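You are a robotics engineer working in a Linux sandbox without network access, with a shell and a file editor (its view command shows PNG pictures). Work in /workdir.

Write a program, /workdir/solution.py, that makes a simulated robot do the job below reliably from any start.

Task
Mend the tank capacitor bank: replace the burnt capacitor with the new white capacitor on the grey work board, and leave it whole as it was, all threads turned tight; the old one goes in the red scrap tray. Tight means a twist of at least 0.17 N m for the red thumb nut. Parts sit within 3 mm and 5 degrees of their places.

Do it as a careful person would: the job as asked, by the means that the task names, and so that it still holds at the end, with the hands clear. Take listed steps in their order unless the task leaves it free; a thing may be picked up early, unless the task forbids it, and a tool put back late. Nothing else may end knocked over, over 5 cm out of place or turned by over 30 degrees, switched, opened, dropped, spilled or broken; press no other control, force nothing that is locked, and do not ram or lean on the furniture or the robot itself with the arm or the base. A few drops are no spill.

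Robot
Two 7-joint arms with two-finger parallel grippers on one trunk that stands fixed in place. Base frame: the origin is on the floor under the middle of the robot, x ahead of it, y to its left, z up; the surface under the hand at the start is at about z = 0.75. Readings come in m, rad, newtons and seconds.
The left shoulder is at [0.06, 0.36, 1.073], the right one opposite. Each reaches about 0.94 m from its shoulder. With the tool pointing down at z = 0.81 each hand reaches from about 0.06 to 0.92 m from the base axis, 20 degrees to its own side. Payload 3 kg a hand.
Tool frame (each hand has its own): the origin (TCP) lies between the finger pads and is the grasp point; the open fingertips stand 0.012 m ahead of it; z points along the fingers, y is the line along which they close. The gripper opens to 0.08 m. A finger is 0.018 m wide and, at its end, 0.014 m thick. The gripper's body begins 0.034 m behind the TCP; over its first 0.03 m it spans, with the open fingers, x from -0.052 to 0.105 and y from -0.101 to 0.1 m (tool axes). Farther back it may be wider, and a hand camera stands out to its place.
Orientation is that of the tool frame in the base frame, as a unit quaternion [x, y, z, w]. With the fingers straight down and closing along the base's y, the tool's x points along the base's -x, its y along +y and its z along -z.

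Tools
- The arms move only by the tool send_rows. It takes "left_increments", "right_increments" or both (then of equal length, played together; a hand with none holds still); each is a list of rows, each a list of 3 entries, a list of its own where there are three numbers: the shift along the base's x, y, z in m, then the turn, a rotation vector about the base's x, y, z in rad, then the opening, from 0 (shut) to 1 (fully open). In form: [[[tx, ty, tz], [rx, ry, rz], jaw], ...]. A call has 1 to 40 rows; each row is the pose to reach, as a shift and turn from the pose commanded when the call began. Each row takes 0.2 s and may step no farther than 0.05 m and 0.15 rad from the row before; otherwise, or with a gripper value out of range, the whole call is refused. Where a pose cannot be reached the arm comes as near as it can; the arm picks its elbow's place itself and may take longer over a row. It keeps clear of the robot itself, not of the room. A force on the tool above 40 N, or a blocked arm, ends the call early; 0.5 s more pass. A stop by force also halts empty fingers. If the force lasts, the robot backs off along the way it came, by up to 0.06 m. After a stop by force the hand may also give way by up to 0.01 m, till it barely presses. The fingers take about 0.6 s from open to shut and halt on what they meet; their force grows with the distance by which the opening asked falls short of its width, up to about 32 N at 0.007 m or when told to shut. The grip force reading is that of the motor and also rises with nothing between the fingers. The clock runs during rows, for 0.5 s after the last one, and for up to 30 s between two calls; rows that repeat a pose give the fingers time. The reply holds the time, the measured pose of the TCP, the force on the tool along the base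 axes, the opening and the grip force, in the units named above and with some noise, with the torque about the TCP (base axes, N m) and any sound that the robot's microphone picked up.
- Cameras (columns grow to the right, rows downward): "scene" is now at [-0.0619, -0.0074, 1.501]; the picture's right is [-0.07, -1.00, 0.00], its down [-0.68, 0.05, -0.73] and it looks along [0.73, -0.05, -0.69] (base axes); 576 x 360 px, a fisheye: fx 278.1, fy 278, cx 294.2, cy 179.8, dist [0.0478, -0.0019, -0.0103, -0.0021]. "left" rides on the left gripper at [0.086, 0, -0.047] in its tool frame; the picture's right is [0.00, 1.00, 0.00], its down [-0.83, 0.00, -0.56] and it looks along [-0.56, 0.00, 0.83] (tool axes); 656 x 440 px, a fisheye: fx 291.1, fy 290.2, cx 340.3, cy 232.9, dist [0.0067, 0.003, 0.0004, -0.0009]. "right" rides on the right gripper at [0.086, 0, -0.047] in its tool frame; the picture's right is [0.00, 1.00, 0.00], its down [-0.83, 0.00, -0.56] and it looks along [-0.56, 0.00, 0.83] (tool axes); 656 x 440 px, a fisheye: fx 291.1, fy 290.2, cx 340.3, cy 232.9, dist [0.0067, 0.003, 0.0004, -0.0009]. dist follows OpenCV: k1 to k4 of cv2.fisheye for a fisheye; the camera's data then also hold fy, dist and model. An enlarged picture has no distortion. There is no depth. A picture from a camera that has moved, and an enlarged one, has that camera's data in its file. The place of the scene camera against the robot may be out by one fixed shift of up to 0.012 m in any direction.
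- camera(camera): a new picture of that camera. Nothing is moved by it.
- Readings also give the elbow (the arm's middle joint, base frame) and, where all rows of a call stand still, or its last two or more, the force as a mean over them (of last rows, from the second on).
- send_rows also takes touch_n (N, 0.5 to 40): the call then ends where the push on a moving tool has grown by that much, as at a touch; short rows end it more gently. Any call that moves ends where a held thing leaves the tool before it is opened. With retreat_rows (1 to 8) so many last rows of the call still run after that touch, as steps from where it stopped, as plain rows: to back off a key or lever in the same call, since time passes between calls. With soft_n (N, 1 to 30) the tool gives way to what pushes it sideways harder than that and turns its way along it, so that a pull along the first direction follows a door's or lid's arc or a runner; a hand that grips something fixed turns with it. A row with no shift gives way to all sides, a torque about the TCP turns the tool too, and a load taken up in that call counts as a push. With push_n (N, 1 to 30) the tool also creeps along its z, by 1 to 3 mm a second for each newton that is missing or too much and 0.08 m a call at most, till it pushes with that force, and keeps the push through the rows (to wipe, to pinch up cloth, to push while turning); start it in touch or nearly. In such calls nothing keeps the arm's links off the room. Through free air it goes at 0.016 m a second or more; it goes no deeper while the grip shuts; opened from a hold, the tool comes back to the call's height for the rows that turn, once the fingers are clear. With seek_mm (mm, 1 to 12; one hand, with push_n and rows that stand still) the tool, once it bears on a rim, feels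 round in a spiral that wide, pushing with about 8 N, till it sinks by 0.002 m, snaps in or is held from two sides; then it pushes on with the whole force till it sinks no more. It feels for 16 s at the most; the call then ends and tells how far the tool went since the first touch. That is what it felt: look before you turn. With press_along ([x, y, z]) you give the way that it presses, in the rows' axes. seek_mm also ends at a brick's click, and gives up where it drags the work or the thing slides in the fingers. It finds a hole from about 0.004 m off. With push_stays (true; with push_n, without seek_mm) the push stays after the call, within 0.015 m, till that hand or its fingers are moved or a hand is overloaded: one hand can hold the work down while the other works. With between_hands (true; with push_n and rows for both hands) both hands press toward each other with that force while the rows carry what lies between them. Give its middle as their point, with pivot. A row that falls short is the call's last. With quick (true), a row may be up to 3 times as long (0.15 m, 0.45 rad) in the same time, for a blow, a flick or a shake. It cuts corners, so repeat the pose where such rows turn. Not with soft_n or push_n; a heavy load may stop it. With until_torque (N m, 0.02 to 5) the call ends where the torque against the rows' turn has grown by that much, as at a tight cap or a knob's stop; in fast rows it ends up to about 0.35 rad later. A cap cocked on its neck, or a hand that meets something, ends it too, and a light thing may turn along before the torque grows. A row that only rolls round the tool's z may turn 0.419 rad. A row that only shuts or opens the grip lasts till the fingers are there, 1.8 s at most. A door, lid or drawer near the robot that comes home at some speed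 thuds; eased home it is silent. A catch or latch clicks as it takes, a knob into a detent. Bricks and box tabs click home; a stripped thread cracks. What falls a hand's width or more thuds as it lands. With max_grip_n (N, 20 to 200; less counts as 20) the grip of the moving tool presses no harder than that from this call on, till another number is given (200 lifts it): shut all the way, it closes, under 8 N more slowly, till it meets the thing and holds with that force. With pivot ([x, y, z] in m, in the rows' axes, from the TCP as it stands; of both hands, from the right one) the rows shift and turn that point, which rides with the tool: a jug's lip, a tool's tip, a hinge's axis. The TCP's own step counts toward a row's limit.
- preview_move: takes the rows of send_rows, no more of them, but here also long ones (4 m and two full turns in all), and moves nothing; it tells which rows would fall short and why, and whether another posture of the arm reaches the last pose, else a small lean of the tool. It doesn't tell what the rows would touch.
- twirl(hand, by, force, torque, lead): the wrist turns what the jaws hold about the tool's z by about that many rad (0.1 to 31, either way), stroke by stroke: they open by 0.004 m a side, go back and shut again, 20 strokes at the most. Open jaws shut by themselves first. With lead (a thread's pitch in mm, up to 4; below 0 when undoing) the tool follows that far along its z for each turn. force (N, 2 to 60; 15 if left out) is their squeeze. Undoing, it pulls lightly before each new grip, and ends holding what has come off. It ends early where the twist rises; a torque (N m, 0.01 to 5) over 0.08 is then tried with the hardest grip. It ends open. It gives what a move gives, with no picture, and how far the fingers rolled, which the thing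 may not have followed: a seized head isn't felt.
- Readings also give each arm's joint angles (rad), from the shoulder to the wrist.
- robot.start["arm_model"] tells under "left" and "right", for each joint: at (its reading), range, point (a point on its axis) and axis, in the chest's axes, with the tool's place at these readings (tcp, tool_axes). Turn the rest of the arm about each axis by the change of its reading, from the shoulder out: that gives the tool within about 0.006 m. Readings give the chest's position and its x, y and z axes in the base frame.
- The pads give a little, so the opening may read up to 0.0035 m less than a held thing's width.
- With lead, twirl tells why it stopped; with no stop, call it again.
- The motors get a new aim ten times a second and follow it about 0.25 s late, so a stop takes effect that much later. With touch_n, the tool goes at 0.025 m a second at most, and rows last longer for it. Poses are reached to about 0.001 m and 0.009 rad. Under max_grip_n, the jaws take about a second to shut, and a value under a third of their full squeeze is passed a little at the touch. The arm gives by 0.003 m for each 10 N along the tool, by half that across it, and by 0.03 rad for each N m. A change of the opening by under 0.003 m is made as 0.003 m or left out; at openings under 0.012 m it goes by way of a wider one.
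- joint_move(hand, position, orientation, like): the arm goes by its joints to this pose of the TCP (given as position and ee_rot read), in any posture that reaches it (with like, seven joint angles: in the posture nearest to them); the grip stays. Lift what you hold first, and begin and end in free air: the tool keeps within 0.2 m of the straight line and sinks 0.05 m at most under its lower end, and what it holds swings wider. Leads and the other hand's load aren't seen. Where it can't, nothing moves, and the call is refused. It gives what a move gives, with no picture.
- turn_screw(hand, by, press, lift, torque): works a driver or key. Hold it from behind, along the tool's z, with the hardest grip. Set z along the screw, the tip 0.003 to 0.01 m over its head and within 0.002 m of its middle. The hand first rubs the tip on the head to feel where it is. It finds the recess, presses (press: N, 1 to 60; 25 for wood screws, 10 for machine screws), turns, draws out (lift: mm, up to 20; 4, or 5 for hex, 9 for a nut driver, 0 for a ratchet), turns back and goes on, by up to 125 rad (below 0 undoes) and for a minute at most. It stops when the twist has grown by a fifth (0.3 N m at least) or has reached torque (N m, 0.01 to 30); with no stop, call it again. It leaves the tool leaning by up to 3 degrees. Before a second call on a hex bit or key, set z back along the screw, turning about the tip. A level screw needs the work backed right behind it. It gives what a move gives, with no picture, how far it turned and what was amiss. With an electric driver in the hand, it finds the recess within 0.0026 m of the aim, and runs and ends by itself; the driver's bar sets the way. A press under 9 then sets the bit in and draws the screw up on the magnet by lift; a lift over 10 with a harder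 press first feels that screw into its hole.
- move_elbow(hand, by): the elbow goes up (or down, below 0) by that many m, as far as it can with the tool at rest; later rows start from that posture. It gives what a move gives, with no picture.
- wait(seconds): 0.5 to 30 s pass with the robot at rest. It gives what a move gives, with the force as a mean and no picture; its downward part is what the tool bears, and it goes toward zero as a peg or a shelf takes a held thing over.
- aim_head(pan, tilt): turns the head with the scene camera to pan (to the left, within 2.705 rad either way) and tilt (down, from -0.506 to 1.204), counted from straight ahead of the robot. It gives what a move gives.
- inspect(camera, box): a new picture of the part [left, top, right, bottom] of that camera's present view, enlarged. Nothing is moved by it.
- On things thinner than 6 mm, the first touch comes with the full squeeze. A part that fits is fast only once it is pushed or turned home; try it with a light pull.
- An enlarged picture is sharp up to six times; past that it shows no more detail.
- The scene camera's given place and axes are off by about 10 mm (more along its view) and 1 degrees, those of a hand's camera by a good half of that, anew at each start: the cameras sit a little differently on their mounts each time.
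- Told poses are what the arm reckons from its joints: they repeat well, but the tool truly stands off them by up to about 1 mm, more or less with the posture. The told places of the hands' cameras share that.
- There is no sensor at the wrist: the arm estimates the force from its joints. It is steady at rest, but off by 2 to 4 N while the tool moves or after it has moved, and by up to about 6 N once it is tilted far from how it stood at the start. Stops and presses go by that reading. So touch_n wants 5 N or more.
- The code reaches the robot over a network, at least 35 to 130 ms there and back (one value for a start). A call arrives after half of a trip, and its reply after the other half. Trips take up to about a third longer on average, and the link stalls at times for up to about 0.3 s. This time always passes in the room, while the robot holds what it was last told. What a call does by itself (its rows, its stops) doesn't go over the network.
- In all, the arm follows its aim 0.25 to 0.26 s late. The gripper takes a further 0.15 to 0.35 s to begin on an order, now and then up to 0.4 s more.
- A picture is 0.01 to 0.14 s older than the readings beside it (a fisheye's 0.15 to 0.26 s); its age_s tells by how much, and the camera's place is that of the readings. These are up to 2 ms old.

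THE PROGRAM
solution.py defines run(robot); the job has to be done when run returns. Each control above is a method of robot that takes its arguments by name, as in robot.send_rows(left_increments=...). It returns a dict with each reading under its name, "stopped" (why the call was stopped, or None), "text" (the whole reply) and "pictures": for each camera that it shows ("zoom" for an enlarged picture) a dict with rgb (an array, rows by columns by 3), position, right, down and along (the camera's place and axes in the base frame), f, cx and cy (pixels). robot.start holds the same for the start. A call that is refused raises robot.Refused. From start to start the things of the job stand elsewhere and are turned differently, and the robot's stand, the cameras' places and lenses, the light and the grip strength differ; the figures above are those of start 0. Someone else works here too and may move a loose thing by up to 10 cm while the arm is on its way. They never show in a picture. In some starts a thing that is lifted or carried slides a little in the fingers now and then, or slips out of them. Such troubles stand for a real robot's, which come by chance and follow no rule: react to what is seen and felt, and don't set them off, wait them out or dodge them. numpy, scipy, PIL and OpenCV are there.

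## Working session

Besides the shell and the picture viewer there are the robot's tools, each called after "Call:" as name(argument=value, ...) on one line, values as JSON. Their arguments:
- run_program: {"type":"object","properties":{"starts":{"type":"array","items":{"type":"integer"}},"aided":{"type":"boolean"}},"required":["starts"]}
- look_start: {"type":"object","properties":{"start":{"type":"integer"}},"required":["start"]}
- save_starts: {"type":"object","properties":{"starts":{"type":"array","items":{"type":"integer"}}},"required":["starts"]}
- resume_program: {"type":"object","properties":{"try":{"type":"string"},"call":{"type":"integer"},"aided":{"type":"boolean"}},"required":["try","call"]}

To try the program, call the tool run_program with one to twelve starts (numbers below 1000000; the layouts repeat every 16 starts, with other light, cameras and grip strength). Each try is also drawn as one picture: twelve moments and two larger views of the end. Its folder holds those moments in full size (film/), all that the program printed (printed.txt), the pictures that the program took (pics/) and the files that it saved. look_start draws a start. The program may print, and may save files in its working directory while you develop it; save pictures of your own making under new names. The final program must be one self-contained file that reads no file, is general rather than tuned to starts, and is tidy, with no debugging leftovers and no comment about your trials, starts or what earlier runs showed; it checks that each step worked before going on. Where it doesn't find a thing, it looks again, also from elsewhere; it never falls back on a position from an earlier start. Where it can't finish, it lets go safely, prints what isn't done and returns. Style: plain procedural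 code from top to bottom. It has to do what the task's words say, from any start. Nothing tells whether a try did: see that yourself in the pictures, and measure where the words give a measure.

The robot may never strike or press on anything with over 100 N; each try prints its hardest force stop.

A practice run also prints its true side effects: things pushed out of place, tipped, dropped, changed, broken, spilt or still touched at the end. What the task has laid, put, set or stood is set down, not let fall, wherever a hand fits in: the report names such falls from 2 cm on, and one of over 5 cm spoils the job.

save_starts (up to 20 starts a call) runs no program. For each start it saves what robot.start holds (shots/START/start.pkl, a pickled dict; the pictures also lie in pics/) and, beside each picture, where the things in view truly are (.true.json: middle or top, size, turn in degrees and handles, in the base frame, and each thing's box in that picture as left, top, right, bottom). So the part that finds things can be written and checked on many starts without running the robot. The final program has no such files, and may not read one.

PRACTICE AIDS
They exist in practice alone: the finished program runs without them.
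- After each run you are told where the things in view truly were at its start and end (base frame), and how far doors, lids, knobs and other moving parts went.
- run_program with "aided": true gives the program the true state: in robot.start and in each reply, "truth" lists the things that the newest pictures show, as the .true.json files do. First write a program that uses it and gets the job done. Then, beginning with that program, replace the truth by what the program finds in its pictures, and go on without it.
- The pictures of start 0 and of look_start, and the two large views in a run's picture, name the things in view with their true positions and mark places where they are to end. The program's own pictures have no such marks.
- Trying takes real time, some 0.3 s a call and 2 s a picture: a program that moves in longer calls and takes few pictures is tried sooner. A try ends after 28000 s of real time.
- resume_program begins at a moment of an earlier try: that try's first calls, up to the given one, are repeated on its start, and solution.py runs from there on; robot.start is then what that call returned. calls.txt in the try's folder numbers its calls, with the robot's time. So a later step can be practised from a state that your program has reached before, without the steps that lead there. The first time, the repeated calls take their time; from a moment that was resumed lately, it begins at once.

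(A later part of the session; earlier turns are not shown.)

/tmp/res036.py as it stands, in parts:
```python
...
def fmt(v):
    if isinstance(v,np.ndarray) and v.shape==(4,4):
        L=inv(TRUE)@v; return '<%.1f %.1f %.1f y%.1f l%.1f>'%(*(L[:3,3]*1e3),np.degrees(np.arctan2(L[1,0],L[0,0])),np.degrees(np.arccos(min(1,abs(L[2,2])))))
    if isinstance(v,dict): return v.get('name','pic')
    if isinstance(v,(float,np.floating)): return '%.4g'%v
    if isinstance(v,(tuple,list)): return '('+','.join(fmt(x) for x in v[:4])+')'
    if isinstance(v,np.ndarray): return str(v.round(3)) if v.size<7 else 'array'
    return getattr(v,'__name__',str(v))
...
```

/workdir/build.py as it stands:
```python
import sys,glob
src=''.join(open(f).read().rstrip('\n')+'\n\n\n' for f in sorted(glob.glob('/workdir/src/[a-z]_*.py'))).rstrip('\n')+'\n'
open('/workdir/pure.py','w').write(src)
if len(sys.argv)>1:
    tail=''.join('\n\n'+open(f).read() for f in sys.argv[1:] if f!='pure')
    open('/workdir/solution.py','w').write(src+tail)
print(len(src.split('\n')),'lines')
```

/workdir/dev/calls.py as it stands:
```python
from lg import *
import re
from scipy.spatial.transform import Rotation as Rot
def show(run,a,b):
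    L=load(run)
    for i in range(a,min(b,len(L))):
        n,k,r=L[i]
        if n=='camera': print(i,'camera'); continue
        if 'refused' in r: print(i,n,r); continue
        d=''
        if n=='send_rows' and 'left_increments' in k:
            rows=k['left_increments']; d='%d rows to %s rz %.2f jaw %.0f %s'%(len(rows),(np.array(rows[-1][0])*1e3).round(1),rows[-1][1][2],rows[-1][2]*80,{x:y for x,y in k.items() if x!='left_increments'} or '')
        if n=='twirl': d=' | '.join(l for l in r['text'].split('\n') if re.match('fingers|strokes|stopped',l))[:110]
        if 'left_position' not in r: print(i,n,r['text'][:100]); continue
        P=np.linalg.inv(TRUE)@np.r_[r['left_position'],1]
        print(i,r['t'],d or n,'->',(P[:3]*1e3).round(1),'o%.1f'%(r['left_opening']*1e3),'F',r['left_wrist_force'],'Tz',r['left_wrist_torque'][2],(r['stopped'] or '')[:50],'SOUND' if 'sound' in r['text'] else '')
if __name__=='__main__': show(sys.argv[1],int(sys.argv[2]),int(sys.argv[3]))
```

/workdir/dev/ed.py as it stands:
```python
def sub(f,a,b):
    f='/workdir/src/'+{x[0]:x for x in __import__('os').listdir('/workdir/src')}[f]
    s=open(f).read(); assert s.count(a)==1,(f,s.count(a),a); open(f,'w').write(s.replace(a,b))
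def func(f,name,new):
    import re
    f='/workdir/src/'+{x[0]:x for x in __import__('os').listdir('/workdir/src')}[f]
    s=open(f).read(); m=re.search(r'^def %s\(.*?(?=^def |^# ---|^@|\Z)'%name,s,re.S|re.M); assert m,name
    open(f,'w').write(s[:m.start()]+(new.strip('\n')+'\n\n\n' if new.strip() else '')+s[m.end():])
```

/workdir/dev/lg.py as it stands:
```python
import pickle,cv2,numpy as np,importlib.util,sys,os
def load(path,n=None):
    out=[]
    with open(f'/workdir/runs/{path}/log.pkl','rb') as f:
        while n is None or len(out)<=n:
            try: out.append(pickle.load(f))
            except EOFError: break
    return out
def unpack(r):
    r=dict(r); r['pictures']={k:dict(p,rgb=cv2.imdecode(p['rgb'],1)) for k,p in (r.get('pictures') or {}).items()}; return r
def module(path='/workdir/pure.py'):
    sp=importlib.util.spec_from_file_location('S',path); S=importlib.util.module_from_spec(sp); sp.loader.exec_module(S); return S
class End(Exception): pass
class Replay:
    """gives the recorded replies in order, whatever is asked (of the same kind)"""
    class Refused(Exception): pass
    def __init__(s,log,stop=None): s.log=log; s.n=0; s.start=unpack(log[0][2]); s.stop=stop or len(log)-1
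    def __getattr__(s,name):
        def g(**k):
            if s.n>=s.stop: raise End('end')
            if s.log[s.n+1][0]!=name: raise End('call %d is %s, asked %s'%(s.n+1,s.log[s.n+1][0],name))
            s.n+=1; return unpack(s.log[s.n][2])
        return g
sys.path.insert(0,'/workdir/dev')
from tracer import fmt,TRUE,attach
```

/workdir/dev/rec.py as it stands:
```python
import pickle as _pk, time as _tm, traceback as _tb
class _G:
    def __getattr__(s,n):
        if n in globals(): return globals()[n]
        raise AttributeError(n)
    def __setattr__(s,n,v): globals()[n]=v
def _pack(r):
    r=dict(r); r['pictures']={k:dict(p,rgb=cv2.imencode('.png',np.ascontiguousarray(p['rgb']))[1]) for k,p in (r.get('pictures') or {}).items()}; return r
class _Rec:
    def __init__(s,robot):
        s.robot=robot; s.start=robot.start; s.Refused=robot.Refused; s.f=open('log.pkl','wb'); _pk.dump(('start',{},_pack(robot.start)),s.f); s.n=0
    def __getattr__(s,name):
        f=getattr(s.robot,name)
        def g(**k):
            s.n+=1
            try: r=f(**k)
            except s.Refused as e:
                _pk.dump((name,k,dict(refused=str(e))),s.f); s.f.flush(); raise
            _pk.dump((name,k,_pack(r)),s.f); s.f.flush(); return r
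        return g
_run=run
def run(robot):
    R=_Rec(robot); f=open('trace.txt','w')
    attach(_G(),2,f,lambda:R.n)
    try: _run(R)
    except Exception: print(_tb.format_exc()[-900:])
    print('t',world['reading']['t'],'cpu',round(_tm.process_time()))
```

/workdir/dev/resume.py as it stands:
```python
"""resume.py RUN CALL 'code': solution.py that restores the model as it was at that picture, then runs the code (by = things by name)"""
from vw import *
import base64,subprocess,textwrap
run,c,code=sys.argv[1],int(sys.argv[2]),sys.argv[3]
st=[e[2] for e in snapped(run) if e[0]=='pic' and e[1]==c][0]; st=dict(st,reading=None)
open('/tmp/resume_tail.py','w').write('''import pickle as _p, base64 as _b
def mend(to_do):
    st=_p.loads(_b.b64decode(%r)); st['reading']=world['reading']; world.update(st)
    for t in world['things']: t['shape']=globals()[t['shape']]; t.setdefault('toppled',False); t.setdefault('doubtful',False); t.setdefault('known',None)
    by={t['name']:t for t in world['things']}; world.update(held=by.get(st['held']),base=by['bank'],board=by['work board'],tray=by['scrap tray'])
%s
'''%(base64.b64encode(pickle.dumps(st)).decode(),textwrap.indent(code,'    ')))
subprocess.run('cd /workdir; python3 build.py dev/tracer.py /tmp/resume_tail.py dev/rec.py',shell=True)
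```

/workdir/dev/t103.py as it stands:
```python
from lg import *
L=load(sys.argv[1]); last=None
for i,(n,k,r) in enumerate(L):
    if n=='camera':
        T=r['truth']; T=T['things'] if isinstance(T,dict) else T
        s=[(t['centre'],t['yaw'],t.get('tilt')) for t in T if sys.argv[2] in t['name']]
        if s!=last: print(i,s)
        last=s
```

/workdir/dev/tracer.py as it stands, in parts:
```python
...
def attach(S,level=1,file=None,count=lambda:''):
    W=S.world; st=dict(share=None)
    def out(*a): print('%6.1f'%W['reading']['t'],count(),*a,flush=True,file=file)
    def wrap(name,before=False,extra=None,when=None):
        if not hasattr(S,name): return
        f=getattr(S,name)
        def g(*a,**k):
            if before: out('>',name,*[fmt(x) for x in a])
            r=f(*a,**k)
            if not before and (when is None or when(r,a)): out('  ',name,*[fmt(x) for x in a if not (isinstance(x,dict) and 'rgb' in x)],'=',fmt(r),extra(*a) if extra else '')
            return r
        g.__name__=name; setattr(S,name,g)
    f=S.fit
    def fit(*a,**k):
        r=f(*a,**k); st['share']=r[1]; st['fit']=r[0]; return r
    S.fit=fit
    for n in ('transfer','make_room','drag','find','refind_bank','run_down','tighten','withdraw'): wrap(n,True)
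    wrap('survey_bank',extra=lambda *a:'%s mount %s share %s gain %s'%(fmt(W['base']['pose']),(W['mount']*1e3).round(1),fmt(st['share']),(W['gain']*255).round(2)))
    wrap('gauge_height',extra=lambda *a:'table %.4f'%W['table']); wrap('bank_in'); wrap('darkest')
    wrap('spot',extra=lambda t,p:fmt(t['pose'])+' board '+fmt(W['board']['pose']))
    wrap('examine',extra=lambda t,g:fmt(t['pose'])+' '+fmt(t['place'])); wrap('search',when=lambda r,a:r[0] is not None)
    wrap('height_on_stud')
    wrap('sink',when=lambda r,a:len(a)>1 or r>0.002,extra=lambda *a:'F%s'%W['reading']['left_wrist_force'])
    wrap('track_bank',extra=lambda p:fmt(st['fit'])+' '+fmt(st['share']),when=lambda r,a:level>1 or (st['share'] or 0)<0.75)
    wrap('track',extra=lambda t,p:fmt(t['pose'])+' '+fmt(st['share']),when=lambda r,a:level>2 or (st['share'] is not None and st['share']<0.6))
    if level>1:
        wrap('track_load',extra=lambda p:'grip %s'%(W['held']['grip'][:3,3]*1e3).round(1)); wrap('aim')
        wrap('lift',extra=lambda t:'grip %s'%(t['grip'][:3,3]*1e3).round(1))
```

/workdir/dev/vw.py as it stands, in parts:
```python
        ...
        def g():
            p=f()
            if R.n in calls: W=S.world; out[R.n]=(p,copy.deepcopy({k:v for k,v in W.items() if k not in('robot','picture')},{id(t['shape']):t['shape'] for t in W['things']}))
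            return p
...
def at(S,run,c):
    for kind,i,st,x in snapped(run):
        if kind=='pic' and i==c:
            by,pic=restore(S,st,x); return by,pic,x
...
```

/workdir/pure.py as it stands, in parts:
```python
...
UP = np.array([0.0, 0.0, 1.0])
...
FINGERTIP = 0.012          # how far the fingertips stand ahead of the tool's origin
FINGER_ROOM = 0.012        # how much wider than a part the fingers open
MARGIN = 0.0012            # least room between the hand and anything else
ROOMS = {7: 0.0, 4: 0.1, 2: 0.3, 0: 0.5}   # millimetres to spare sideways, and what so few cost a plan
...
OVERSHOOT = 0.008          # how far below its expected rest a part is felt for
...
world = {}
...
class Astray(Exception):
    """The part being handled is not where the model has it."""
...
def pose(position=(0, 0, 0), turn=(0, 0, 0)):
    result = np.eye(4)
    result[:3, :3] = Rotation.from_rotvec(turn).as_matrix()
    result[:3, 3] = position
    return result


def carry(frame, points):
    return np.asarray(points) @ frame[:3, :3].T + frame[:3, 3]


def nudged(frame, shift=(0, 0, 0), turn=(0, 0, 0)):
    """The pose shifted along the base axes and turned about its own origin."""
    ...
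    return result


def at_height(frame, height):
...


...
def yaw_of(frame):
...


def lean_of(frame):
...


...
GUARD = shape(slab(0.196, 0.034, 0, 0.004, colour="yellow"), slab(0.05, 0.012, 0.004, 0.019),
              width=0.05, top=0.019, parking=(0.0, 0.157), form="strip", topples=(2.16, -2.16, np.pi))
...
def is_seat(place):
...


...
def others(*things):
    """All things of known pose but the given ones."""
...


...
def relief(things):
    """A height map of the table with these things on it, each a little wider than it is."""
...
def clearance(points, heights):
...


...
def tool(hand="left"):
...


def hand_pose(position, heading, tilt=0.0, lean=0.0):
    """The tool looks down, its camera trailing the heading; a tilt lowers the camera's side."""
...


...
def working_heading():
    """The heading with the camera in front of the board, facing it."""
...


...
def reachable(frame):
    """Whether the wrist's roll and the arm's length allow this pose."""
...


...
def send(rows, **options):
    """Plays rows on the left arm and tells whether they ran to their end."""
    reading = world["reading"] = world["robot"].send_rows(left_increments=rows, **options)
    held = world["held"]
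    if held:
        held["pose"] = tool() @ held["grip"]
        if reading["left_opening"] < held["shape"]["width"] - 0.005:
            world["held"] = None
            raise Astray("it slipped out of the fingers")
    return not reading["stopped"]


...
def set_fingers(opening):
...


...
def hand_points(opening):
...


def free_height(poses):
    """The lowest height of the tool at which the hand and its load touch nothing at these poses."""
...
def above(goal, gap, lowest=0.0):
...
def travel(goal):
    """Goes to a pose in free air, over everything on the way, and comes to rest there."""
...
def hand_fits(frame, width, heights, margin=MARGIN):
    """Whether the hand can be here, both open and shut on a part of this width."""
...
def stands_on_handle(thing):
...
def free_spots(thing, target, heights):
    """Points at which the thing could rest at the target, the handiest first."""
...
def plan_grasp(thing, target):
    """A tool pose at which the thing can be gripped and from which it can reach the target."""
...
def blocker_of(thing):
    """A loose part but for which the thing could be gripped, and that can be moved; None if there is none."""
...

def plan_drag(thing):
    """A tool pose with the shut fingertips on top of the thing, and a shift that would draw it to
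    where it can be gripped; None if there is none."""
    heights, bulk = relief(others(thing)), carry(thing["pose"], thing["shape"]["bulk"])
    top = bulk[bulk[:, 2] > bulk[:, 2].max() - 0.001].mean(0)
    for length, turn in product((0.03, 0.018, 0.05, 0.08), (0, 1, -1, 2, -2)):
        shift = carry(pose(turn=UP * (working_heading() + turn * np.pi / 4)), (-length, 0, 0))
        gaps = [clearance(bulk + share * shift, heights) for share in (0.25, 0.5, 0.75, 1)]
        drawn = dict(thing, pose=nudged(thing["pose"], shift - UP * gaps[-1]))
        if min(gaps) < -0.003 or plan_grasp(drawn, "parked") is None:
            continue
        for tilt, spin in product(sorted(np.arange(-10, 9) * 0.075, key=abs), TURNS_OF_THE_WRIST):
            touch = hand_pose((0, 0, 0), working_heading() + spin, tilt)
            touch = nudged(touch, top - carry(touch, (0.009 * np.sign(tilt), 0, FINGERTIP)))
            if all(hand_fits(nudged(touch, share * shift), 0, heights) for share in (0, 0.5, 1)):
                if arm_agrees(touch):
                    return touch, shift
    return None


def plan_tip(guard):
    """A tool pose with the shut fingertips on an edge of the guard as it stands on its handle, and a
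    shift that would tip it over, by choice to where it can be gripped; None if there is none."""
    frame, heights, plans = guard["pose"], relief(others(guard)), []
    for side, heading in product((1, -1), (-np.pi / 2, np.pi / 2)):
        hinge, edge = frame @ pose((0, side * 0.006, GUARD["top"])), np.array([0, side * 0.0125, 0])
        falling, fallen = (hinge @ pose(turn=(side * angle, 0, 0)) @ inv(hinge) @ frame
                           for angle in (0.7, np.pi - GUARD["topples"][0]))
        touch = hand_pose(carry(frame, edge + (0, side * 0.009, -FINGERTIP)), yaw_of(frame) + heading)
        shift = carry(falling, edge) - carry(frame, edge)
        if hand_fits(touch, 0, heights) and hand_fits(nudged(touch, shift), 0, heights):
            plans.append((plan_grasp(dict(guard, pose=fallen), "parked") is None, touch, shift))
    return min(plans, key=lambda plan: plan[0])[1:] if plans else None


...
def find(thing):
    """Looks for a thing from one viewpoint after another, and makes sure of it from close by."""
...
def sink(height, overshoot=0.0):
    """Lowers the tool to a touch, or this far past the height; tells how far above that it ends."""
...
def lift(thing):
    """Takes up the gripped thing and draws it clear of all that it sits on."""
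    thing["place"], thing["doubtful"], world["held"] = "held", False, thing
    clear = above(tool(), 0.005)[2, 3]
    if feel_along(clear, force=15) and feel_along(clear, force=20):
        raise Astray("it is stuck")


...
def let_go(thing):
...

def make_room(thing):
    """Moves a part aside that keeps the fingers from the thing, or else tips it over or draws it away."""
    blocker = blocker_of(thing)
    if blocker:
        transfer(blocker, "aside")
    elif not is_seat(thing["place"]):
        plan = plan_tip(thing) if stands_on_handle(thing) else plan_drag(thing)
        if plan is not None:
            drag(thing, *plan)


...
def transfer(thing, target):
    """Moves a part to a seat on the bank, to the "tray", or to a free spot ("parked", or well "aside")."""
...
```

View /workdir/runs/038_start65/pics/108_left.png

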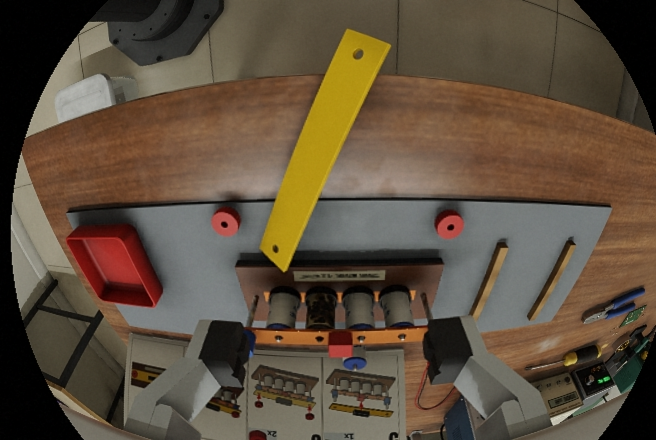

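```bash
cd /workdir/dev; cat > t110.py <<'E'
from vw import *
import time
S=module(); rng=np.random.default_rng(int(sys.argv[1])); S.arm_agrees=lambda f:True
by,pic,x=at(S,'022_start65',72); g=by['guard']; g['place']='loose'; g['toppled']=True
B=S.world['board']['pose']; H=S.relief(S.others(g)); bulk=S.GUARD['bulk']
def settle(x,y,yaw,sign):
    # lowest centre of mass over lean and pitch
    best=None
    for lean in np.arange(2.0,2.8,0.02):
        for pitch in np.arange(-0.08,0.081,0.01):
            f=B@S.pose((x,y,0))@S.pose(turn=(0,0,yaw))@S.pose(turn=(0,pitch,0))@S.pose(turn=(sign*lean,0,0))
            f=S.nudged(f,-S.UP*S.clearance(S.carry(f,bulk),H)); z=S.carry(f,(0,0,0.004))[2]
            if best is None or z<best[0]: best=(z,f)
    return best[1]
for k in range(int(sys.argv[2])):
    x,y,yaw,sign=rng.normal(0,0.025),rng.uniform(0.07,0.18),rng.normal(0,0.45),rng.choice([-1,1])
    f=settle(x,y,yaw,sign); g['pose']=f
    if S.carry(f,(0,0,0.004))[2]>B[2,3]+0.016: continue
    t=time.time(); r='grasp' if S.plan_grasp(g,'parked') is not None else 'blocker' if S.blocker_of(g) else 'drag' if S.plan_drag(g) is not None else 'NONE'
    print('%.3f %.3f yaw %.0f sign %d lean %.0f'%(x,y,np.degrees(yaw),sign,np.degrees(S.lean_of(f))),r,'%.0fs'%(time.time()-t),flush=True)
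E
export OMP_NUM_THREADS=1 OPENBLAS_NUM_THREADS=1; nproc; (timeout 550 python3 t110.py 1 60 > /tmp/a1.txt 2>&1 &) ; timeout 550 python3 t110.py 2 60 > /tmp/a2.txt 2>&1; cat /tmp/a1.txt /tmp/a2.txt | sort -k9,9 -k2,2
```

```text
1
0.016 0.074 yaw -13 sign 1 lean 126 NONE 1s
-0.025 0.092 yaw 15 sign -1 lean 139 NONE 1s
0.014 0.096 yaw 8 sign -1 lean 138 NONE 2s
0.019 0.098 yaw -19 sign -1 lean 138 NONE 1s
-0.020 0.099 yaw 0 sign -1 lean 154 NONE 1s
0.019 0.100 yaw -14 sign -1 lean 152 NONE 3s
0.021 0.102 yaw -27 sign 1 lean 157 NONE 1s
0.024 0.102 yaw 6 sign -1 lean 146 NONE 2s
0.005 0.103 yaw -11 sign -1 lean 152 NONE 3s
-0.000 0.105 yaw 12 sign -1 lean 157 NONE 1s
-0.043 0.108 yaw -8 sign -1 lean 146 NONE 3s
0.022 0.114 yaw -2 sign 1 lean 138 NONE 3s
0.000 0.116 yaw 12 sign -1 lean 157 NONE 1s
0.023 0.117 yaw -14 sign 1 lean 142 NONE 3s
-0.008 0.118 yaw -20 sign 1 lean 152 NONE 3s
-0.018 0.118 yaw -21 sign -1 lean 146 NONE 2s
-0.062 0.119 yaw 66 sign 1 lean 159 NONE 1s
0.020 0.122 yaw -42 sign -1 lean 146 NONE 1s
-0.007 0.123 yaw 26 sign 1 lean 159 NONE 1s
-0.028 0.124 yaw 38 sign -1 lean 159 NONE 1s
0.007 0.127 yaw 22 sign -1 lean 146 NONE 3s
0.008 0.127 yaw -23 sign 1 lean 159 NONE 1s
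0.022 0.127 yaw -16 sign -1 lean 133 NONE 3s
0.030 0.130 yaw -23 sign 1 lean 135 NONE 2s
-0.026 0.135 yaw 39 sign 1 lean 159 NONE 1s
0.004 0.141 yaw -32 sign -1 lean 152 NONE 2s
0.028 0.147 yaw -37 sign -1 lean 159 NONE 1s
-0.028 0.155 yaw 53 sign -1 lean 159 NONE 1s
0.019 0.155 yaw -42 sign 1 lean 144 NONE 3s
0.006 0.159 yaw -43 sign -1 lean 135 NONE 4s
-0.027 0.165 yaw 52 sign 1 lean 159 NONE 1s
-0.024 0.169 yaw -51 sign -1 lean 135 NONE 4s
0.026 0.171 yaw -51 sign -1 lean 135 NONE 4s
-0.043 0.081 yaw 22 sign -1 lean 126 drag 1s
0.047 0.090 yaw 25 sign 1 lean 126 drag 2s
0.003 0.091 yaw 22 sign 1 lean 126 drag 1s
0.033 0.091 yaw 14 sign 1 lean 126 drag 1s
0.016 0.093 yaw 13 sign 1 lean 126 drag 1s
0.016 0.093 yaw 8 sign 1 lean 126 drag 1s
-0.022 0.097 yaw -7 sign 1 lean 126 drag 1s
-0.017 0.099 yaw -24 sign 1 lean 126 drag 1s
0.019 0.099 yaw -6 sign 1 lean 123 drag 1s
-0.027 0.102 yaw -17 sign 1 lean 126 drag 1s
0.006 0.123 yaw -8 sign 1 lean 126 drag 2s
-0.019 0.125 yaw -15 sign 1 lean 126 drag 2s
-0.047 0.130 yaw -11 sign 1 lean 126 drag 2s
0.015 0.130 yaw 8 sign 1 lean 126 drag 0s
0.044 0.131 yaw 11 sign 1 lean 126 drag 2s
-0.040 0.132 yaw 4 sign 1 lean 126 drag 0s
0.011 0.140 yaw 14 sign 1 lean 126 drag 1s
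0.015 0.145 yaw 8 sign 1 lean 126 drag 1s
-0.008 0.146 yaw 0 sign 1 lean 126 drag 1s
-0.004 0.147 yaw 15 sign 1 lean 126 drag 1s
0.002 0.153 yaw -13 sign 1 lean 126 drag 1s
0.038 0.153 yaw -19 sign 1 lean 126 drag 1s
0.004 0.154 yaw 22 sign 1 lean 126 drag 1s
-0.017 0.157 yaw -14 sign 1 lean 126 drag 1s
-0.011 0.168 yaw 46 sign 1 lean 131 drag 6s
-0.030 0.077 yaw 18 sign -1 lean 126 grasp 0s
0.009 0.083 yaw 17 sign -1 lean 126 grasp 0s
-0.047 0.091 yaw -15 sign -1 lean 125 grasp 0s
0.018 0.091 yaw 23 sign -1 lean 126 grasp 0s
0.014 0.106 yaw -4 sign 1 lean 115 grasp 0s
0.005 0.110 yaw -3 sign 1 lean 115 grasp 0s
0.030 0.112 yaw 26 sign 1 lean 121 grasp 0s
-0.023 0.113 yaw 42 sign -1 lean 127 grasp 0s
-0.012 0.120 yaw 1 sign -1 lean 126 grasp 0s
0.024 0.122 yaw 1 sign -1 lean 126 grasp 0s
0.003 0.125 yaw 4 sign -1 lean 126 grasp 0s
-0.006 0.128 yaw 7 sign -1 lean 126 grasp 0s
-0.013 0.133 yaw 14 sign -1 lean 125 grasp 0s
-0.061 0.138 yaw 2 sign -1 lean 126 grasp 0s
-0.012 0.139 yaw -8 sign -1 lean 126 grasp 0s
0.022 0.140 yaw 17 sign -1 lean 126 grasp 0s
0.001 0.150 yaw 9 sign -1 lean 126 grasp 0s
0.045 0.150 yaw -8 sign -1 lean 126 grasp 0s
-0.039 0.154 yaw -12 sign -1 lean 126 grasp 0s
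0.059 0.154 yaw -7 sign -1 lean 126 grasp 0s
-0.001 0.156 yaw -11 sign -1 lean 126 grasp 0s
-0.017 0.156 yaw -3 sign -1 lean 126 grasp 0s
-0.010 0.157 yaw -5 sign 1 lean 126 grasp 0s
0.023 0.158 yaw 34 sign 1 lean 126 grasp 0s
-0.004 0.159 yaw 21 sign -1 lean 126 grasp 0s
-0.028 0.159 yaw 2 sign 1 lean 126 grasp 0s
-0.009 0.161 yaw -3 sign -1 lean 126 grasp 0s
-0.003 0.162 yaw -27 sign -1 lean 126 grasp 0s
-0.025 0.162 yaw 5 sign -1 lean 126 grasp 0s
0.027 0.163 yaw 5 sign 1 lean 126 grasp 0s
-0.027 0.165 yaw -1 sign -1 lean 126 grasp 0s
-0.015 0.167 yaw 18 sign 1 lean 126 grasp 0s
0.005 0.168 yaw 11 sign 1 lean 126 grasp 0s
0.049 0.168 yaw -29 sign 1 lean 126 grasp 0s
-0.007 0.170 yaw 23 sign 1 lean 126 grasp 0s
0.038 0.170 yaw -7 sign 1 lean 126 grasp 0s
0.009 0.175 yaw 9 sign 1 lean 126 grasp 0s
-0.002 0.176 yaw -23 sign 1 lean 126 grasp 0s
-0.028 0.176 yaw 3 sign 1 lean 126 grasp 0s
-0.032 0.176 yaw -25 sign -1 lean 126 grasp 0s
-0.034 0.176 yaw -5 sign -1 lean 126 grasp 0s
-0.004 0.177 yaw 43 sign 1 lean 126 grasp 0s
-0.042 0.177 yaw -15 sign 1 lean 126 grasp 0s
0.004 0.177 yaw -0 sign 1 lean 126 grasp 0s
0.005 0.177 yaw -3 sign -1 lean 126 grasp 0s
0.029 0.178 yaw -22 sign -1 lean 126 grasp 0s
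```

```bash
cd /workdir; cp -r src /tmp/src_038; cat dev/ed.py; cat > /tmp/e.py <<'E'
exec(open('/workdir/dev/ed.py').read())
sub('c','''        if reading["left_opening"] < held["shape"]["width"] - 0.005:''','''        if reading["left_opening"] < held["span"] - 0.0045:''')
sub('f','''    thing["place"], thing["doubtful"], world["held"] = "held", False, thing
''','''    thing.update(place="held", doubtful=False, span=world["reading"]["left_opening"])
    world["held"] = thing
''')
sub('d','''def plan_drag(thing):''','''def plan_haul(thing):
    """Tool poses that take a face-down guard by the edges of its plate and lay it on open ground,
    its handle toward the robot; None if there are none."""
    if thing["shape"] is not GUARD or thing["pose"][2, 2] > 0:
        return None
    frame, heights = thing["pose"], relief(others(thing))
    laid = nudged(frame, turn=UP * (working_heading() - np.arctan2(-frame[1, 2], -frame[0, 2])))
    laid = nudged(laid, -laid[:3, 3] * (1, 1, 0) - UP * carry(laid, GUARD["bulk"])[:, 2].min())
    for x, turn in product((0, 0.02, -0.02, 0.04, -0.04), (0, np.pi)):
        grasp = hand_pose(carry(frame, (x, 0, 0.004)), yaw_of(frame) + turn)
        grasp = nudged(grasp, UP * (0.0005 - clearance(carry(grasp, hand_points(PLATE_OPENING)), heights)))
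        if grasp[2, 3] - FINGERTIP < carry(frame, [(x, -0.017, 0), (x, 0.017, 0)])[:, 2].min() - 0.0005:
            for spot in free_spots(thing, "aside", heights)[:10] if reachable(grasp) else ():
                release = nudged(laid, spot) @ inv(frame) @ grasp
                if hand_fits(release, GUARD["width"], heights, -0.003):
                    return grasp, release
    return None


def plan_drag(thing):''')
sub('d','''        if min(gaps) < -0.003 or plan_grasp(drawn, "parked") is None:
            continue
''','''        if min(gaps) < -0.003 or (plan_haul(drawn) is None and plan_grasp(drawn, "parked") is None):
            continue
''')
sub('a','''MARGIN = 0.0012 ''','''PLATE_OPENING = 0.048      # how far they open to go round the guard's plate
MARGIN = 0.0012 ''')
func('f','make_room','''def haul(guard, grasp, release):
    """Pinches the guard's plate with the fingertips on the ground, and lays it down elsewhere."""
    world["opening"] = PLATE_OPENING
    travel(above(grasp, 0.03))
    if abs(sink(grasp[2, 3], OVERSHOOT)) > 0.004:
        raise Astray("the fingers met something on their way to it")
    set_fingers(0)
    if world["reading"]["left_opening"] < GUARD["top"] - 0.004:
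        raise Astray("the fingers did not close on it")
    guard["grip"] = inv(tool()) @ guard["pose"]
    lift(guard)
    travel(above(release, 0.01))
    sink(release[2, 3], OVERSHOOT)
    let_go(guard)


def make_room(thing):
    """Moves a part aside that keeps the fingers from the thing, or else gets the thing to lie better."""
    blocker = blocker_of(thing)
    if blocker:
        transfer(blocker, "aside")
    elif not is_seat(thing["place"]):
        for plan, move in ((plan_tip, drag), (plan_haul, haul), (plan_drag, drag)):
            poses = plan(thing)
            if poses is not None:
                move(thing, *poses)
                return
''')
sub('d','''    frame, heights, plans = guard["pose"], relief(others(guard)), []
''','''    if not stands_on_handle(guard):
        return None
    frame, heights, plans = guard["pose"], relief(others(guard)), []
''')
E
python3 /tmp/e.py; python3 build.py; diff <(cat /tmp/src_038/*.py) <(cat src/*.py) | head -120
```

```text
def sub(f,a,b):
    f='/workdir/src/'+{x[0]:x for x in __import__('os').listdir('/workdir/src')}[f]
    s=open(f).read(); assert s.count(a)==1,(f,s.count(a),a); open(f,'w').write(s.replace(a,b))
def func(f,name,new):
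    import re
    f='/workdir/src/'+{x[0]:x for x in __import__('os').listdir('/workdir/src')}[f]
    s=open(f).read(); m=re.search(r'^def %s\(.*?(?=^def |^# ---|^@|\Z)'%name,s,re.S|re.M); assert m,name
    open(f,'w').write(s[:m.start()]+(new.strip('\n')+'\n\n\n' if new.strip() else '')+s[m.end():])
1627 lines
26a27
> PLATE_OPENING = 0.048      # how far they open to go round the guard's plate
641c642
<         if reading["left_opening"] < held["shape"]["width"] - 0.005:
---
>         if reading["left_opening"] < held["span"] - 0.0045:
895a897,915
> def plan_haul(thing):
>     """Tool poses that take a face-down guard by the edges of its plate and lay it on open ground,
>     its handle toward the robot; None if there are none."""
>     if thing["shape"] is not GUARD or thing["pose"][2, 2] > 0:
>         return None
>     frame, heights = thing["pose"], relief(others(thing))
>     laid = nudged(frame, turn=UP * (working_heading() - np.arctan2(-frame[1, 2], -frame[0, 2])))
>     laid = nudged(laid, -laid[:3, 3] * (1, 1, 0) - UP * carry(laid, GUARD["bulk"])[:, 2].min())
>     for x, turn in product((0, 0.02, -0.02, 0.04, -0.04), (0, np.pi)):
>         grasp = hand_pose(carry(frame, (x, 0, 0.004)), yaw_of(frame) + turn)
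>         grasp = nudged(grasp, UP * (0.0005 - clearance(carry(grasp, hand_points(PLATE_OPENING)), heights)))
>         if grasp[2, 3] - FINGERTIP < carry(frame, [(x, -0.017, 0), (x, 0.017, 0)])[:, 2].min() - 0.0005:
>             for spot in free_spots(thing, "aside", heights)[:10] if reachable(grasp) else ():
>                 release = nudged(laid, spot) @ inv(frame) @ grasp
>                 if hand_fits(release, GUARD["width"], heights, -0.003):
>                     return grasp, release
>     return None
> 
> 
905c925
<         if min(gaps) < -0.003 or plan_grasp(drawn, "parked") is None:
---
>         if min(gaps) < -0.003 or (plan_haul(drawn) is None and plan_grasp(drawn, "parked") is None):
918a939,940
>     if not stands_on_handle(guard):
>         return None
1170c1192,1193
<     thing["place"], thing["doubtful"], world["held"] = "held", False, thing
---
>     thing.update(place="held", doubtful=False, span=world["reading"]["left_opening"])
>     world["held"] = thing
1266a1290,1305
> def haul(guard, grasp, release):
>     """Pinches the guard's plate with the fingertips on the ground, and lays it down elsewhere."""
>     world["opening"] = PLATE_OPENING
>     travel(above(grasp, 0.03))
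>     if abs(sink(grasp[2, 3], OVERSHOOT)) > 0.004:
>         raise Astray("the fingers met something on their way to it")
>     set_fingers(0)
>     if world["reading"]["left_opening"] < GUARD["top"] - 0.004:
>         raise Astray("the fingers did not close on it")
>     guard["grip"] = inv(tool()) @ guard["pose"]
>     lift(guard)
>     travel(above(release, 0.01))
>     sink(release[2, 3], OVERSHOOT)
>     let_go(guard)
> 
> 
1268c1307
<     """Moves a part aside that keeps the fingers from the thing, or else tips it over or draws it away."""
---
>     """Moves a part aside that keeps the fingers from the thing, or else gets the thing to lie better."""
1273,1275c1312,1316
<         plan = plan_tip(thing) if stands_on_handle(thing) else plan_drag(thing)
<         if plan is not None:
<             drag(thing, *plan)
---
>         for plan, move in ((plan_tip, drag), (plan_haul, haul), (plan_drag, drag)):
>             poses = plan(thing)
>             if poses is not None:
>                 move(thing, *poses)
>                 return
```

```bash
cd /workdir/dev; sed -i "s/else 'drag' if S.plan_drag(g) is not None else 'NONE'/else 'haul' if S.plan_haul(g) is not None else dr(S.plan_drag(g))/" t110.py; sed -i "s/^for k in range/def dr(p): return 'NONE' if p is None else 'drag to y=%.3f'%S.carry(S.inv(B),g['pose'][:3,3]+p[1])[1]\nfor k in range/" t110.py
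export OMP_NUM_THREADS=1 OPENBLAS_NUM_THREADS=1; timeout 270 python3 t110.py 1 60 > /tmp/a1.txt 2>&1 ; timeout 270 python3 t110.py 2 60 > /tmp/a2.txt 2>&1; cat /tmp/a1.txt /tmp/a2.txt | grep -v grasp | sort -k9,9 -k2,2
```

```text
0.016 0.074 yaw -13 sign 1 lean 126 NONE 1s
-0.025 0.092 yaw 15 sign -1 lean 139 NONE 1s
0.019 0.098 yaw -19 sign -1 lean 138 NONE 1s
-0.043 0.081 yaw 22 sign -1 lean 126 drag to y=0.081 1s
0.047 0.090 yaw 25 sign 1 lean 126 drag to y=0.120 0s
0.003 0.091 yaw 22 sign 1 lean 126 drag to y=0.112 0s
0.033 0.091 yaw 14 sign 1 lean 126 drag to y=0.112 1s
0.016 0.093 yaw 13 sign 1 lean 126 drag to y=0.111 1s
0.016 0.093 yaw 8 sign 1 lean 126 drag to y=0.114 1s
0.014 0.096 yaw 8 sign -1 lean 138 drag to y=0.117 1s
-0.022 0.097 yaw -7 sign 1 lean 126 drag to y=0.115 1s
-0.017 0.099 yaw -24 sign 1 lean 126 drag to y=0.129 0s
-0.020 0.099 yaw 0 sign -1 lean 154 drag to y=0.129 0s
0.019 0.099 yaw -6 sign 1 lean 123 drag to y=0.129 0s
0.019 0.100 yaw -14 sign -1 lean 152 drag to y=0.130 0s
-0.027 0.102 yaw -17 sign 1 lean 126 drag to y=0.132 0s
0.024 0.102 yaw 6 sign -1 lean 146 drag to y=0.132 0s
0.005 0.103 yaw -11 sign -1 lean 152 drag to y=0.133 0s
-0.000 0.105 yaw 12 sign -1 lean 157 drag to y=0.135 0s
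-0.043 0.108 yaw -8 sign -1 lean 146 drag to y=0.138 0s
0.022 0.114 yaw -2 sign 1 lean 138 drag to y=0.144 0s
0.006 0.123 yaw -8 sign 1 lean 126 drag to y=0.153 0s
-0.019 0.125 yaw -15 sign 1 lean 126 drag to y=0.155 0s
-0.047 0.130 yaw -11 sign 1 lean 126 drag to y=0.160 0s
0.015 0.130 yaw 8 sign 1 lean 126 drag to y=0.160 0s
0.044 0.131 yaw 11 sign 1 lean 126 drag to y=0.161 0s
-0.040 0.132 yaw 4 sign 1 lean 126 drag to y=0.162 0s
0.021 0.102 yaw -27 sign 1 lean 157 haul 0s
0.000 0.116 yaw 12 sign -1 lean 157 haul 0s
0.023 0.117 yaw -14 sign 1 lean 142 haul 0s
-0.008 0.118 yaw -20 sign 1 lean 152 haul 0s
-0.018 0.118 yaw -21 sign -1 lean 146 haul 0s
-0.062 0.119 yaw 66 sign 1 lean 159 haul 0s
0.020 0.122 yaw -42 sign -1 lean 146 haul 0s
-0.007 0.123 yaw 26 sign 1 lean 159 haul 0s
-0.028 0.124 yaw 38 sign -1 lean 159 haul 0s
0.007 0.127 yaw 22 sign -1 lean 146 haul 0s
0.008 0.127 yaw -23 sign 1 lean 159 haul 0s
0.022 0.127 yaw -16 sign -1 lean 133 haul 1s
0.030 0.130 yaw -23 sign 1 lean 135 haul 0s
-0.026 0.135 yaw 39 sign 1 lean 159 haul 0s
0.011 0.140 yaw 14 sign 1 lean 126 haul 0s
0.004 0.141 yaw -32 sign -1 lean 152 haul 0s
0.015 0.145 yaw 8 sign 1 lean 126 haul 1s
-0.008 0.146 yaw 0 sign 1 lean 126 haul 1s
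-0.004 0.147 yaw 15 sign 1 lean 126 haul 1s
0.028 0.147 yaw -37 sign -1 lean 159 haul 0s
0.002 0.153 yaw -13 sign 1 lean 126 haul 1s
0.038 0.153 yaw -19 sign 1 lean 126 haul 1s
0.004 0.154 yaw 22 sign 1 lean 126 haul 1s
-0.028 0.155 yaw 53 sign -1 lean 159 haul 0s
0.019 0.155 yaw -42 sign 1 lean 144 haul 0s
-0.017 0.157 yaw -14 sign 1 lean 126 haul 1s
0.006 0.159 yaw -43 sign -1 lean 135 haul 1s
-0.027 0.165 yaw 52 sign 1 lean 159 haul 0s
-0.011 0.168 yaw 46 sign 1 lean 131 haul 1s
-0.024 0.169 yaw -51 sign -1 lean 135 haul 1s
0.026 0.171 yaw -51 sign -1 lean 135 haul 0s
```

```bash
cd /workdir; sed -i "s/'make_room','drag',/'make_room','drag','haul',/" dev/tracer.py; cd dev; python3 resume.py 022_start65 72 'g=by["guard"]; g["pose"]=world["board"]["pose"]@pose((0,0.13,0.05)); g["place"]="held"; world["opening"]=0.062
find(g)
transfer(g,"parked")
transfer(g,g["seat"])'
```

```text
1627 lines
```

Call:
resume_program(try="022_start65", call=81, aided=true)

```text
start 65: the program ran to its end; ended at 391 s after 175 calls; force stops 0; side effects: none; picture: runs/039_start65/film.png
truly, at the start (base frame, m): white capacitor middle [0.802, 0.095, 0.796], turned -135.0 degrees; white capacitor middle [0.776, 0.069, 0.796], turned -135.0 degrees; white capacitor middle [0.83, 0.013, 0.782], turned -85.0 degrees; white capacitor middle [0.725, 0.019, 0.796], turned -135.0 degrees; copper bus bar middle [0.764, 0.057, 0.824], turned -135.0 degrees; blue spacer sleeve middle [0.823, 0.116, 0.828], turned -135.0 degrees; blue spacer sleeve middle [0.704, -0.003, 0.828], turned -135.0 degrees; yellow guard middle [0.764, 0.057, 0.846], turned -135.0 degrees; red thumb nut middle [0.823, 0.116, 0.847], turned -135.0 degrees; red thumb nut middle [0.704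, -0.003, 0.847], turned -135.0 degrees; burnt capacitor middle [0.751, 0.044, 0.796], turned -135.0 degrees; red scrap tray top [0.559, -0.099, 0.76], turned -135.0 degrees; red scrap tray middle [0.559, -0.099, 0.77], turned -135.0 degrees; tank bank leaflet middle [0.83, -0.187, 0.883], turned -136.0 degrees; capacitor bank base middle [0.764, 0.057, 0.806], turned -135.0 degrees; grey work board middle [0.764, 0.057, 0.758], turned -135.0 degrees
truly, at the end (base frame, m): white capacitor middle [0.802, 0.096, 0.796], turned -135.0 degrees; white capacitor middle [0.776, 0.07, 0.796], turned -135.0 degrees; white capacitor middle [0.83, 0.013, 0.782], turned -85.0 degrees; white capacitor middle [0.726, 0.019, 0.796], turned -135.0 degrees; copper bus bar middle [0.764, 0.057, 0.824], turned -135.0 degrees; blue spacer sleeve middle [0.823, 0.117, 0.828], turned -135.0 degrees; blue spacer sleeve middle [0.704, -0.002, 0.828], turned -135.0 degrees; yellow guard middle [0.764, 0.057, 0.846], turned -135.0 degrees; red thumb nut middle [0.774, 0.182, 0.762], turned 98.0 degrees; red thumb nut middle [0.634, 0.05, 0.762], turned 116.0 degrees; burnt capacitor middle [0.751, 0.045, 0.796], turned -135.0 degrees; red scrap tray top [0.559, -0.099, 0.76], turned -135.0 degrees; capacitor bank base middle [0.764, 0.057, 0.806], turned -135.0 degrees; grey work board middle [0.764, 0.057, 0.758], turned -135.0 degrees; tank bank leaflet middle [0.83, -0.187, 0.883], turned -136.0 degrees; red scrap tray middle [0.559, -0.099, 0.77], turned -135.0 degrees
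Looking for the guard again: there was no room for the fingers round it.
The bank is mended.
t 391.2 cpu 72
```

```bash
cd /workdir; cat runs/039_start65/trace.txt; cd dev; python3 t103.py 039_start65 guard | head -30; python3 calls.py 039_start65 6 22
```

```text
 202.4 0 > find guard
 203.8 2    search guard (pic) = (<-25.6 121.0 -6.2 y66.2 l0.0>,0.8373) 
 211.4 6    search guard (pic,pic) 0.06 = (<-18.9 137.5 10.2 y66.2 l56.2>,0.4772) 
 211.4 6    search guard (pic,pic) 0.06 = (<-19.6 136.8 10.2 y66.2 l37.9>,1) 
 211.4 6    examine guard <-25.6 121.0 -6.2 y66.2 l0.0> = True <-21.9 137.8 13.4 y66.2 l37.9> loose
 211.4 6 > transfer guard parked
 211.4 6    aim plan_grasp guard parked 0.05 = None 
 211.4 6    aim plan_grasp guard parked 0.05 = None 
 211.4 6 > make_room guard
 211.4 6 > haul guard <-19.6 136.8 6.3 y66.2 l0.0> <-193.6 159.7 5.5 y180.0 l0.0>
 236.4 8    sink 0.7623 0.008 = -0.0001 F[1.8, 0.8, 0.6]
 239.1 10    lift guard = None grip [ 0.6 -2.  -7.2]
 245.8 12    sink 0.7615 0.008 = 0.0007235 F[0.8, 0.1, 1.4]
 250.1 17 > find guard
 255.8 19    search guard (pic) = (<-194.7 148.5 10.2 y179.9 l56.2>,1) 
 263.7 23    search guard (pic,pic) 0.06 = (<-194.7 148.7 10.2 y179.9 l56.2>,1) 
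 263.7 23    search guard (pic,pic) 0.06 = (<-194.7 152.0 8.0 y179.9 l56.9>,1) 
 263.7 23    examine guard <-194.7 148.5 10.2 y179.9 l56.2> = True <-194.7 148.7 10.2 y179.9 l56.2> loose
 291.3 27    search nut 1 (pic,pic) 0.06 = (<-97.4 86.9 -0.2 y-125.6 l0.0>,1) 
 291.3 27    search nut 1 (pic,pic) 0.06 = (<-97.4 86.8 0.2 y-125.2 l1.8>,1) 
 291.3 27    examine nut 1 <-96.9 87.0 -0.4 y-124.3 l0.0> = True <-97.4 86.9 -0.2 y-125.6 l0.0> loose
 299.9 57    track guard = False <-194.7 148.7 10.2 y179.9 l56.2> 0.3956
 299.9 85    aim plan_grasp guard parked 0.05 = <-194.7 168.6 11.3 y89.9 l25.8> 
 310.2 90    lift guard = None grip [-17.6  -0.    9.5]
 322.1 120    track_load = None grip [-17.6  -0.    8.4]
 322.1 147    aim plan_release guard parked 0.016 = <-209.5 141.4 24.6 y-89.8 l55.1> 
 327.6 149    sink 0.7806 0.008 = 0.001052 F[-1.2, -1.0, 1.7]
 329.9 152    track guard = True <-202.7 138.9 5.4 y0.1 l3.8> 0.5225
 329.9 152 > find guard
 338.0 155    search guard (pic) = (<-210.2 136.8 -6.2 y0.1 l0.0>,1) 
 346.0 159    search guard (pic,pic) 0.06 = (<-209.8 137.5 -6.2 y0.1 l0.0>,1) 
 346.0 159    search guard (pic,pic) 0.06 = (<-209.8 137.7 -4.3 y0.1 l7.1>,0.9674) 
 346.0 159    examine guard <-210.2 136.8 -6.2 y0.1 l0.0> = True <-209.8 137.5 -6.2 y0.1 l0.0> loose
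 346.0 159 > transfer guard (0,0.081)
 370.6 161    aim plan_grasp guard (0,0.081) 0.05 = <-209.8 137.5 11.3 y90.1 l0.0> 
 377.2 165    lift guard = None grip [ 0.3  0.  17.6]
 380.8 167    track_load = None grip [ 0.3  0.  16.6]
 380.8 167    track_bank = 1 <-0.2 0.8 -0.2 y0.3 l0.0> 1
 380.8 167    aim plan_release guard (0,0.081) 0.016 = <-0.2 0.5 97.4 y90.3 l0.1> 
 384.7 169    sink 0.8534 0.008 = 0.000798 F[0.3, -1.0, 1.0]
 386.9 172    track_bank = 1 <-0.3 1.1 -0.2 y0.4 l0.0> 1
 386.9 172    height_on_stud guard = 0.08103 
 386.9 172 > withdraw
2 [([0.657, 0.141, 0.762], -69.0, 143)]
19 [([0.516, 0.03, 0.761], 45.0, 124)]
120 [([0.518, 0.007, 0.784], -135.0, 43)]
152 [([0.519, 0.006, 0.759], -135.0, 0)]
167 [([0.764, 0.057, 0.881], -135.0, 0)]
172 [([0.764, 0.057, 0.846], -135.0, 0)]
6 camera
7 233.2 13 rows to [ -7.1  15.2 -87.9] rz 1.15 jaw 48  -> [-20.4 136.8  36.1] o48.4 F [1.1, 0.5, 1.6] Tz 0.17  
8 236.4 13 rows to [  0.    0.  -37.8] rz -0.00 jaw 48 {'touch_n': 7} -> [-20.4 136.3   6.2] o48.1 F [1.8, 0.8, 0.6] Tz 0.23 stopped in row 13 (left hand): the force on the to 
9 238.1 1 rows to [0. 0. 0.] rz 0.00 jaw 0  -> [-20.3 136.4   6.2] o29.1 F [2.0, 1.1, 0.6] Tz 0.21  
10 239.1 2 rows to [0.  0.  5.3] rz 0.00 jaw 0 {'touch_n': 15} -> [-20.4 136.5  10.7] o29.1 F [1.5, 0.3, -1.0] Tz -0.03  
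11 244.1 22 rows to [-138.8 -106.     5.1] rz 1.99 jaw 0  -> [-193.3  159.7   16.4] o29.1 F [1.1, 0.3, 0.5] Tz 0.13  
12 245.8 7 rows to [  0.    0.  -18.9] rz 0.00 jaw 0 {'touch_n': 7} -> [-192.9  159.     6.2] o29.1 F [0.8, 0.1, 1.4] Tz 0.11 stopped in row 6 (left hand): the force on the too 
13 247.0 1 rows to [0. 0. 0.] rz 0.00 jaw 62  -> [-193.   159.5    6.2] o62.1 F [0.9, 0.8, 0.9] Tz 0.01  
14 248.2 3 rows to [ 0.  0. 30.] rz 0.00 jaw 62  -> [-193.3  159.7   36.3] o62.1 F [0.5, -0.2, -0.4] Tz 0.04  
15 248.9 1 rows to [0. 0. 0.] rz 0.00 jaw 62  -> [-193.1  159.7   36.2] o62.1 F [0.4, -0.2, -0.2] Tz 0.03  
16 250.1 3 rows to [ 0.  0. 30.] rz 0.00 jaw 62  -> [-193.1  160.2   66.2] o62.1 F [0.9, 0.4, -0.3] Tz 0.0  
17 252.2 wait -> [-193.   160.1   66.1] o62.1 F [0.9, 0.1, -0.3] Tz 0.0  
18 255.8 15 rows to [ 2.  -2.5 97.6] rz -1.56 jaw 62  -> [-193.8  156.5  163. ] o62.1 F [0.7, 0.3, -0.1] Tz -0.06  
19 camera
20 260.0 4 rows to [  5.1  -6.3 -39.2] rz -0.01 jaw 62  -> [-194.5  148.1  124.6] o62.1 F [0.8, 0.5, 1.7] Tz 0.08  
21 camera
```

```bash
cd /workdir/dev; cat > /tmp/code1.py <<'E'
g=by["guard"]; g["pose"]=world["board"]["pose"]@pose((0,0.13,0.05)); g["place"]="held"; world["opening"]=0.062
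find(g); B=world['board']['pose']
for x,y,yaw,side in CASES:
    try:
        p=plan_haul(g)
        if p is None: print('no haul for the set-up',fmt(g['pose'])); break
        grasp=p[0]; world["opening"]=PLATE_OPENING; travel(above(grasp,0.03)); sink(grasp[2,3],OVERSHOOT); set_fingers(0)
        o=world['reading']['left_opening']; g["grip"]=inv(tool())@g["pose"]; lift(g)
        want=working_heading()+np.radians(yaw)+np.pi*(side<0)
        spin=want-np.arctan2(g['pose'][1,2],g['pose'][0,2])
        f=nudged(g['pose'],turn=UP*spin); f=nudged(f,carry(B,(x,y,0))-f[:3,3]); rel=f@inv(g['grip']); rel=at_height(rel,free_height([rel])+0.002)
        travel(above(rel,0.01)); travel(rel); let_go(g); find(g)
        line='set-up grip %.1f; case %s: %s lean %.0f'%(o*1e3,(x,y,yaw,side),fmt(g['pose']),np.degrees(lean_of(g['pose'])))
        for k in range(4):
            if plan_grasp(g,'parked') is not None: line+=' GRASPABLE'; break
            line+=' | '+('blocker' if blocker_of(g) else 'tip' if plan_tip(g) is not None else 'haul' if plan_haul(g) is not None else 'drag' if plan_drag(g) is not None else 'NONE')
            try: make_room(g)
            except Astray as e: line+=' (%s)'%e; let_go(g)
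            find(g); line+=' -> %s lean %.0f'%(fmt(g['pose']),np.degrees(lean_of(g['pose'])))
        print(line)
    except Astray as e: print('set-up astray',e); let_go(g); find(g)
transfer(g,"parked")
E
python3 resume.py 022_start65 72 "CASES=[(0.02,0.122,-42,-1),(0,0.123,26,1),(0.0,0.145,8,1),(0.0,0.12,-21,-1),(0.0,0.108,-5,-1),(-0.02,0.155,50,-1),(0.01,0.116,-2,1)]
$(cat /tmp/code1.py)"
```

```text
1627 lines
```

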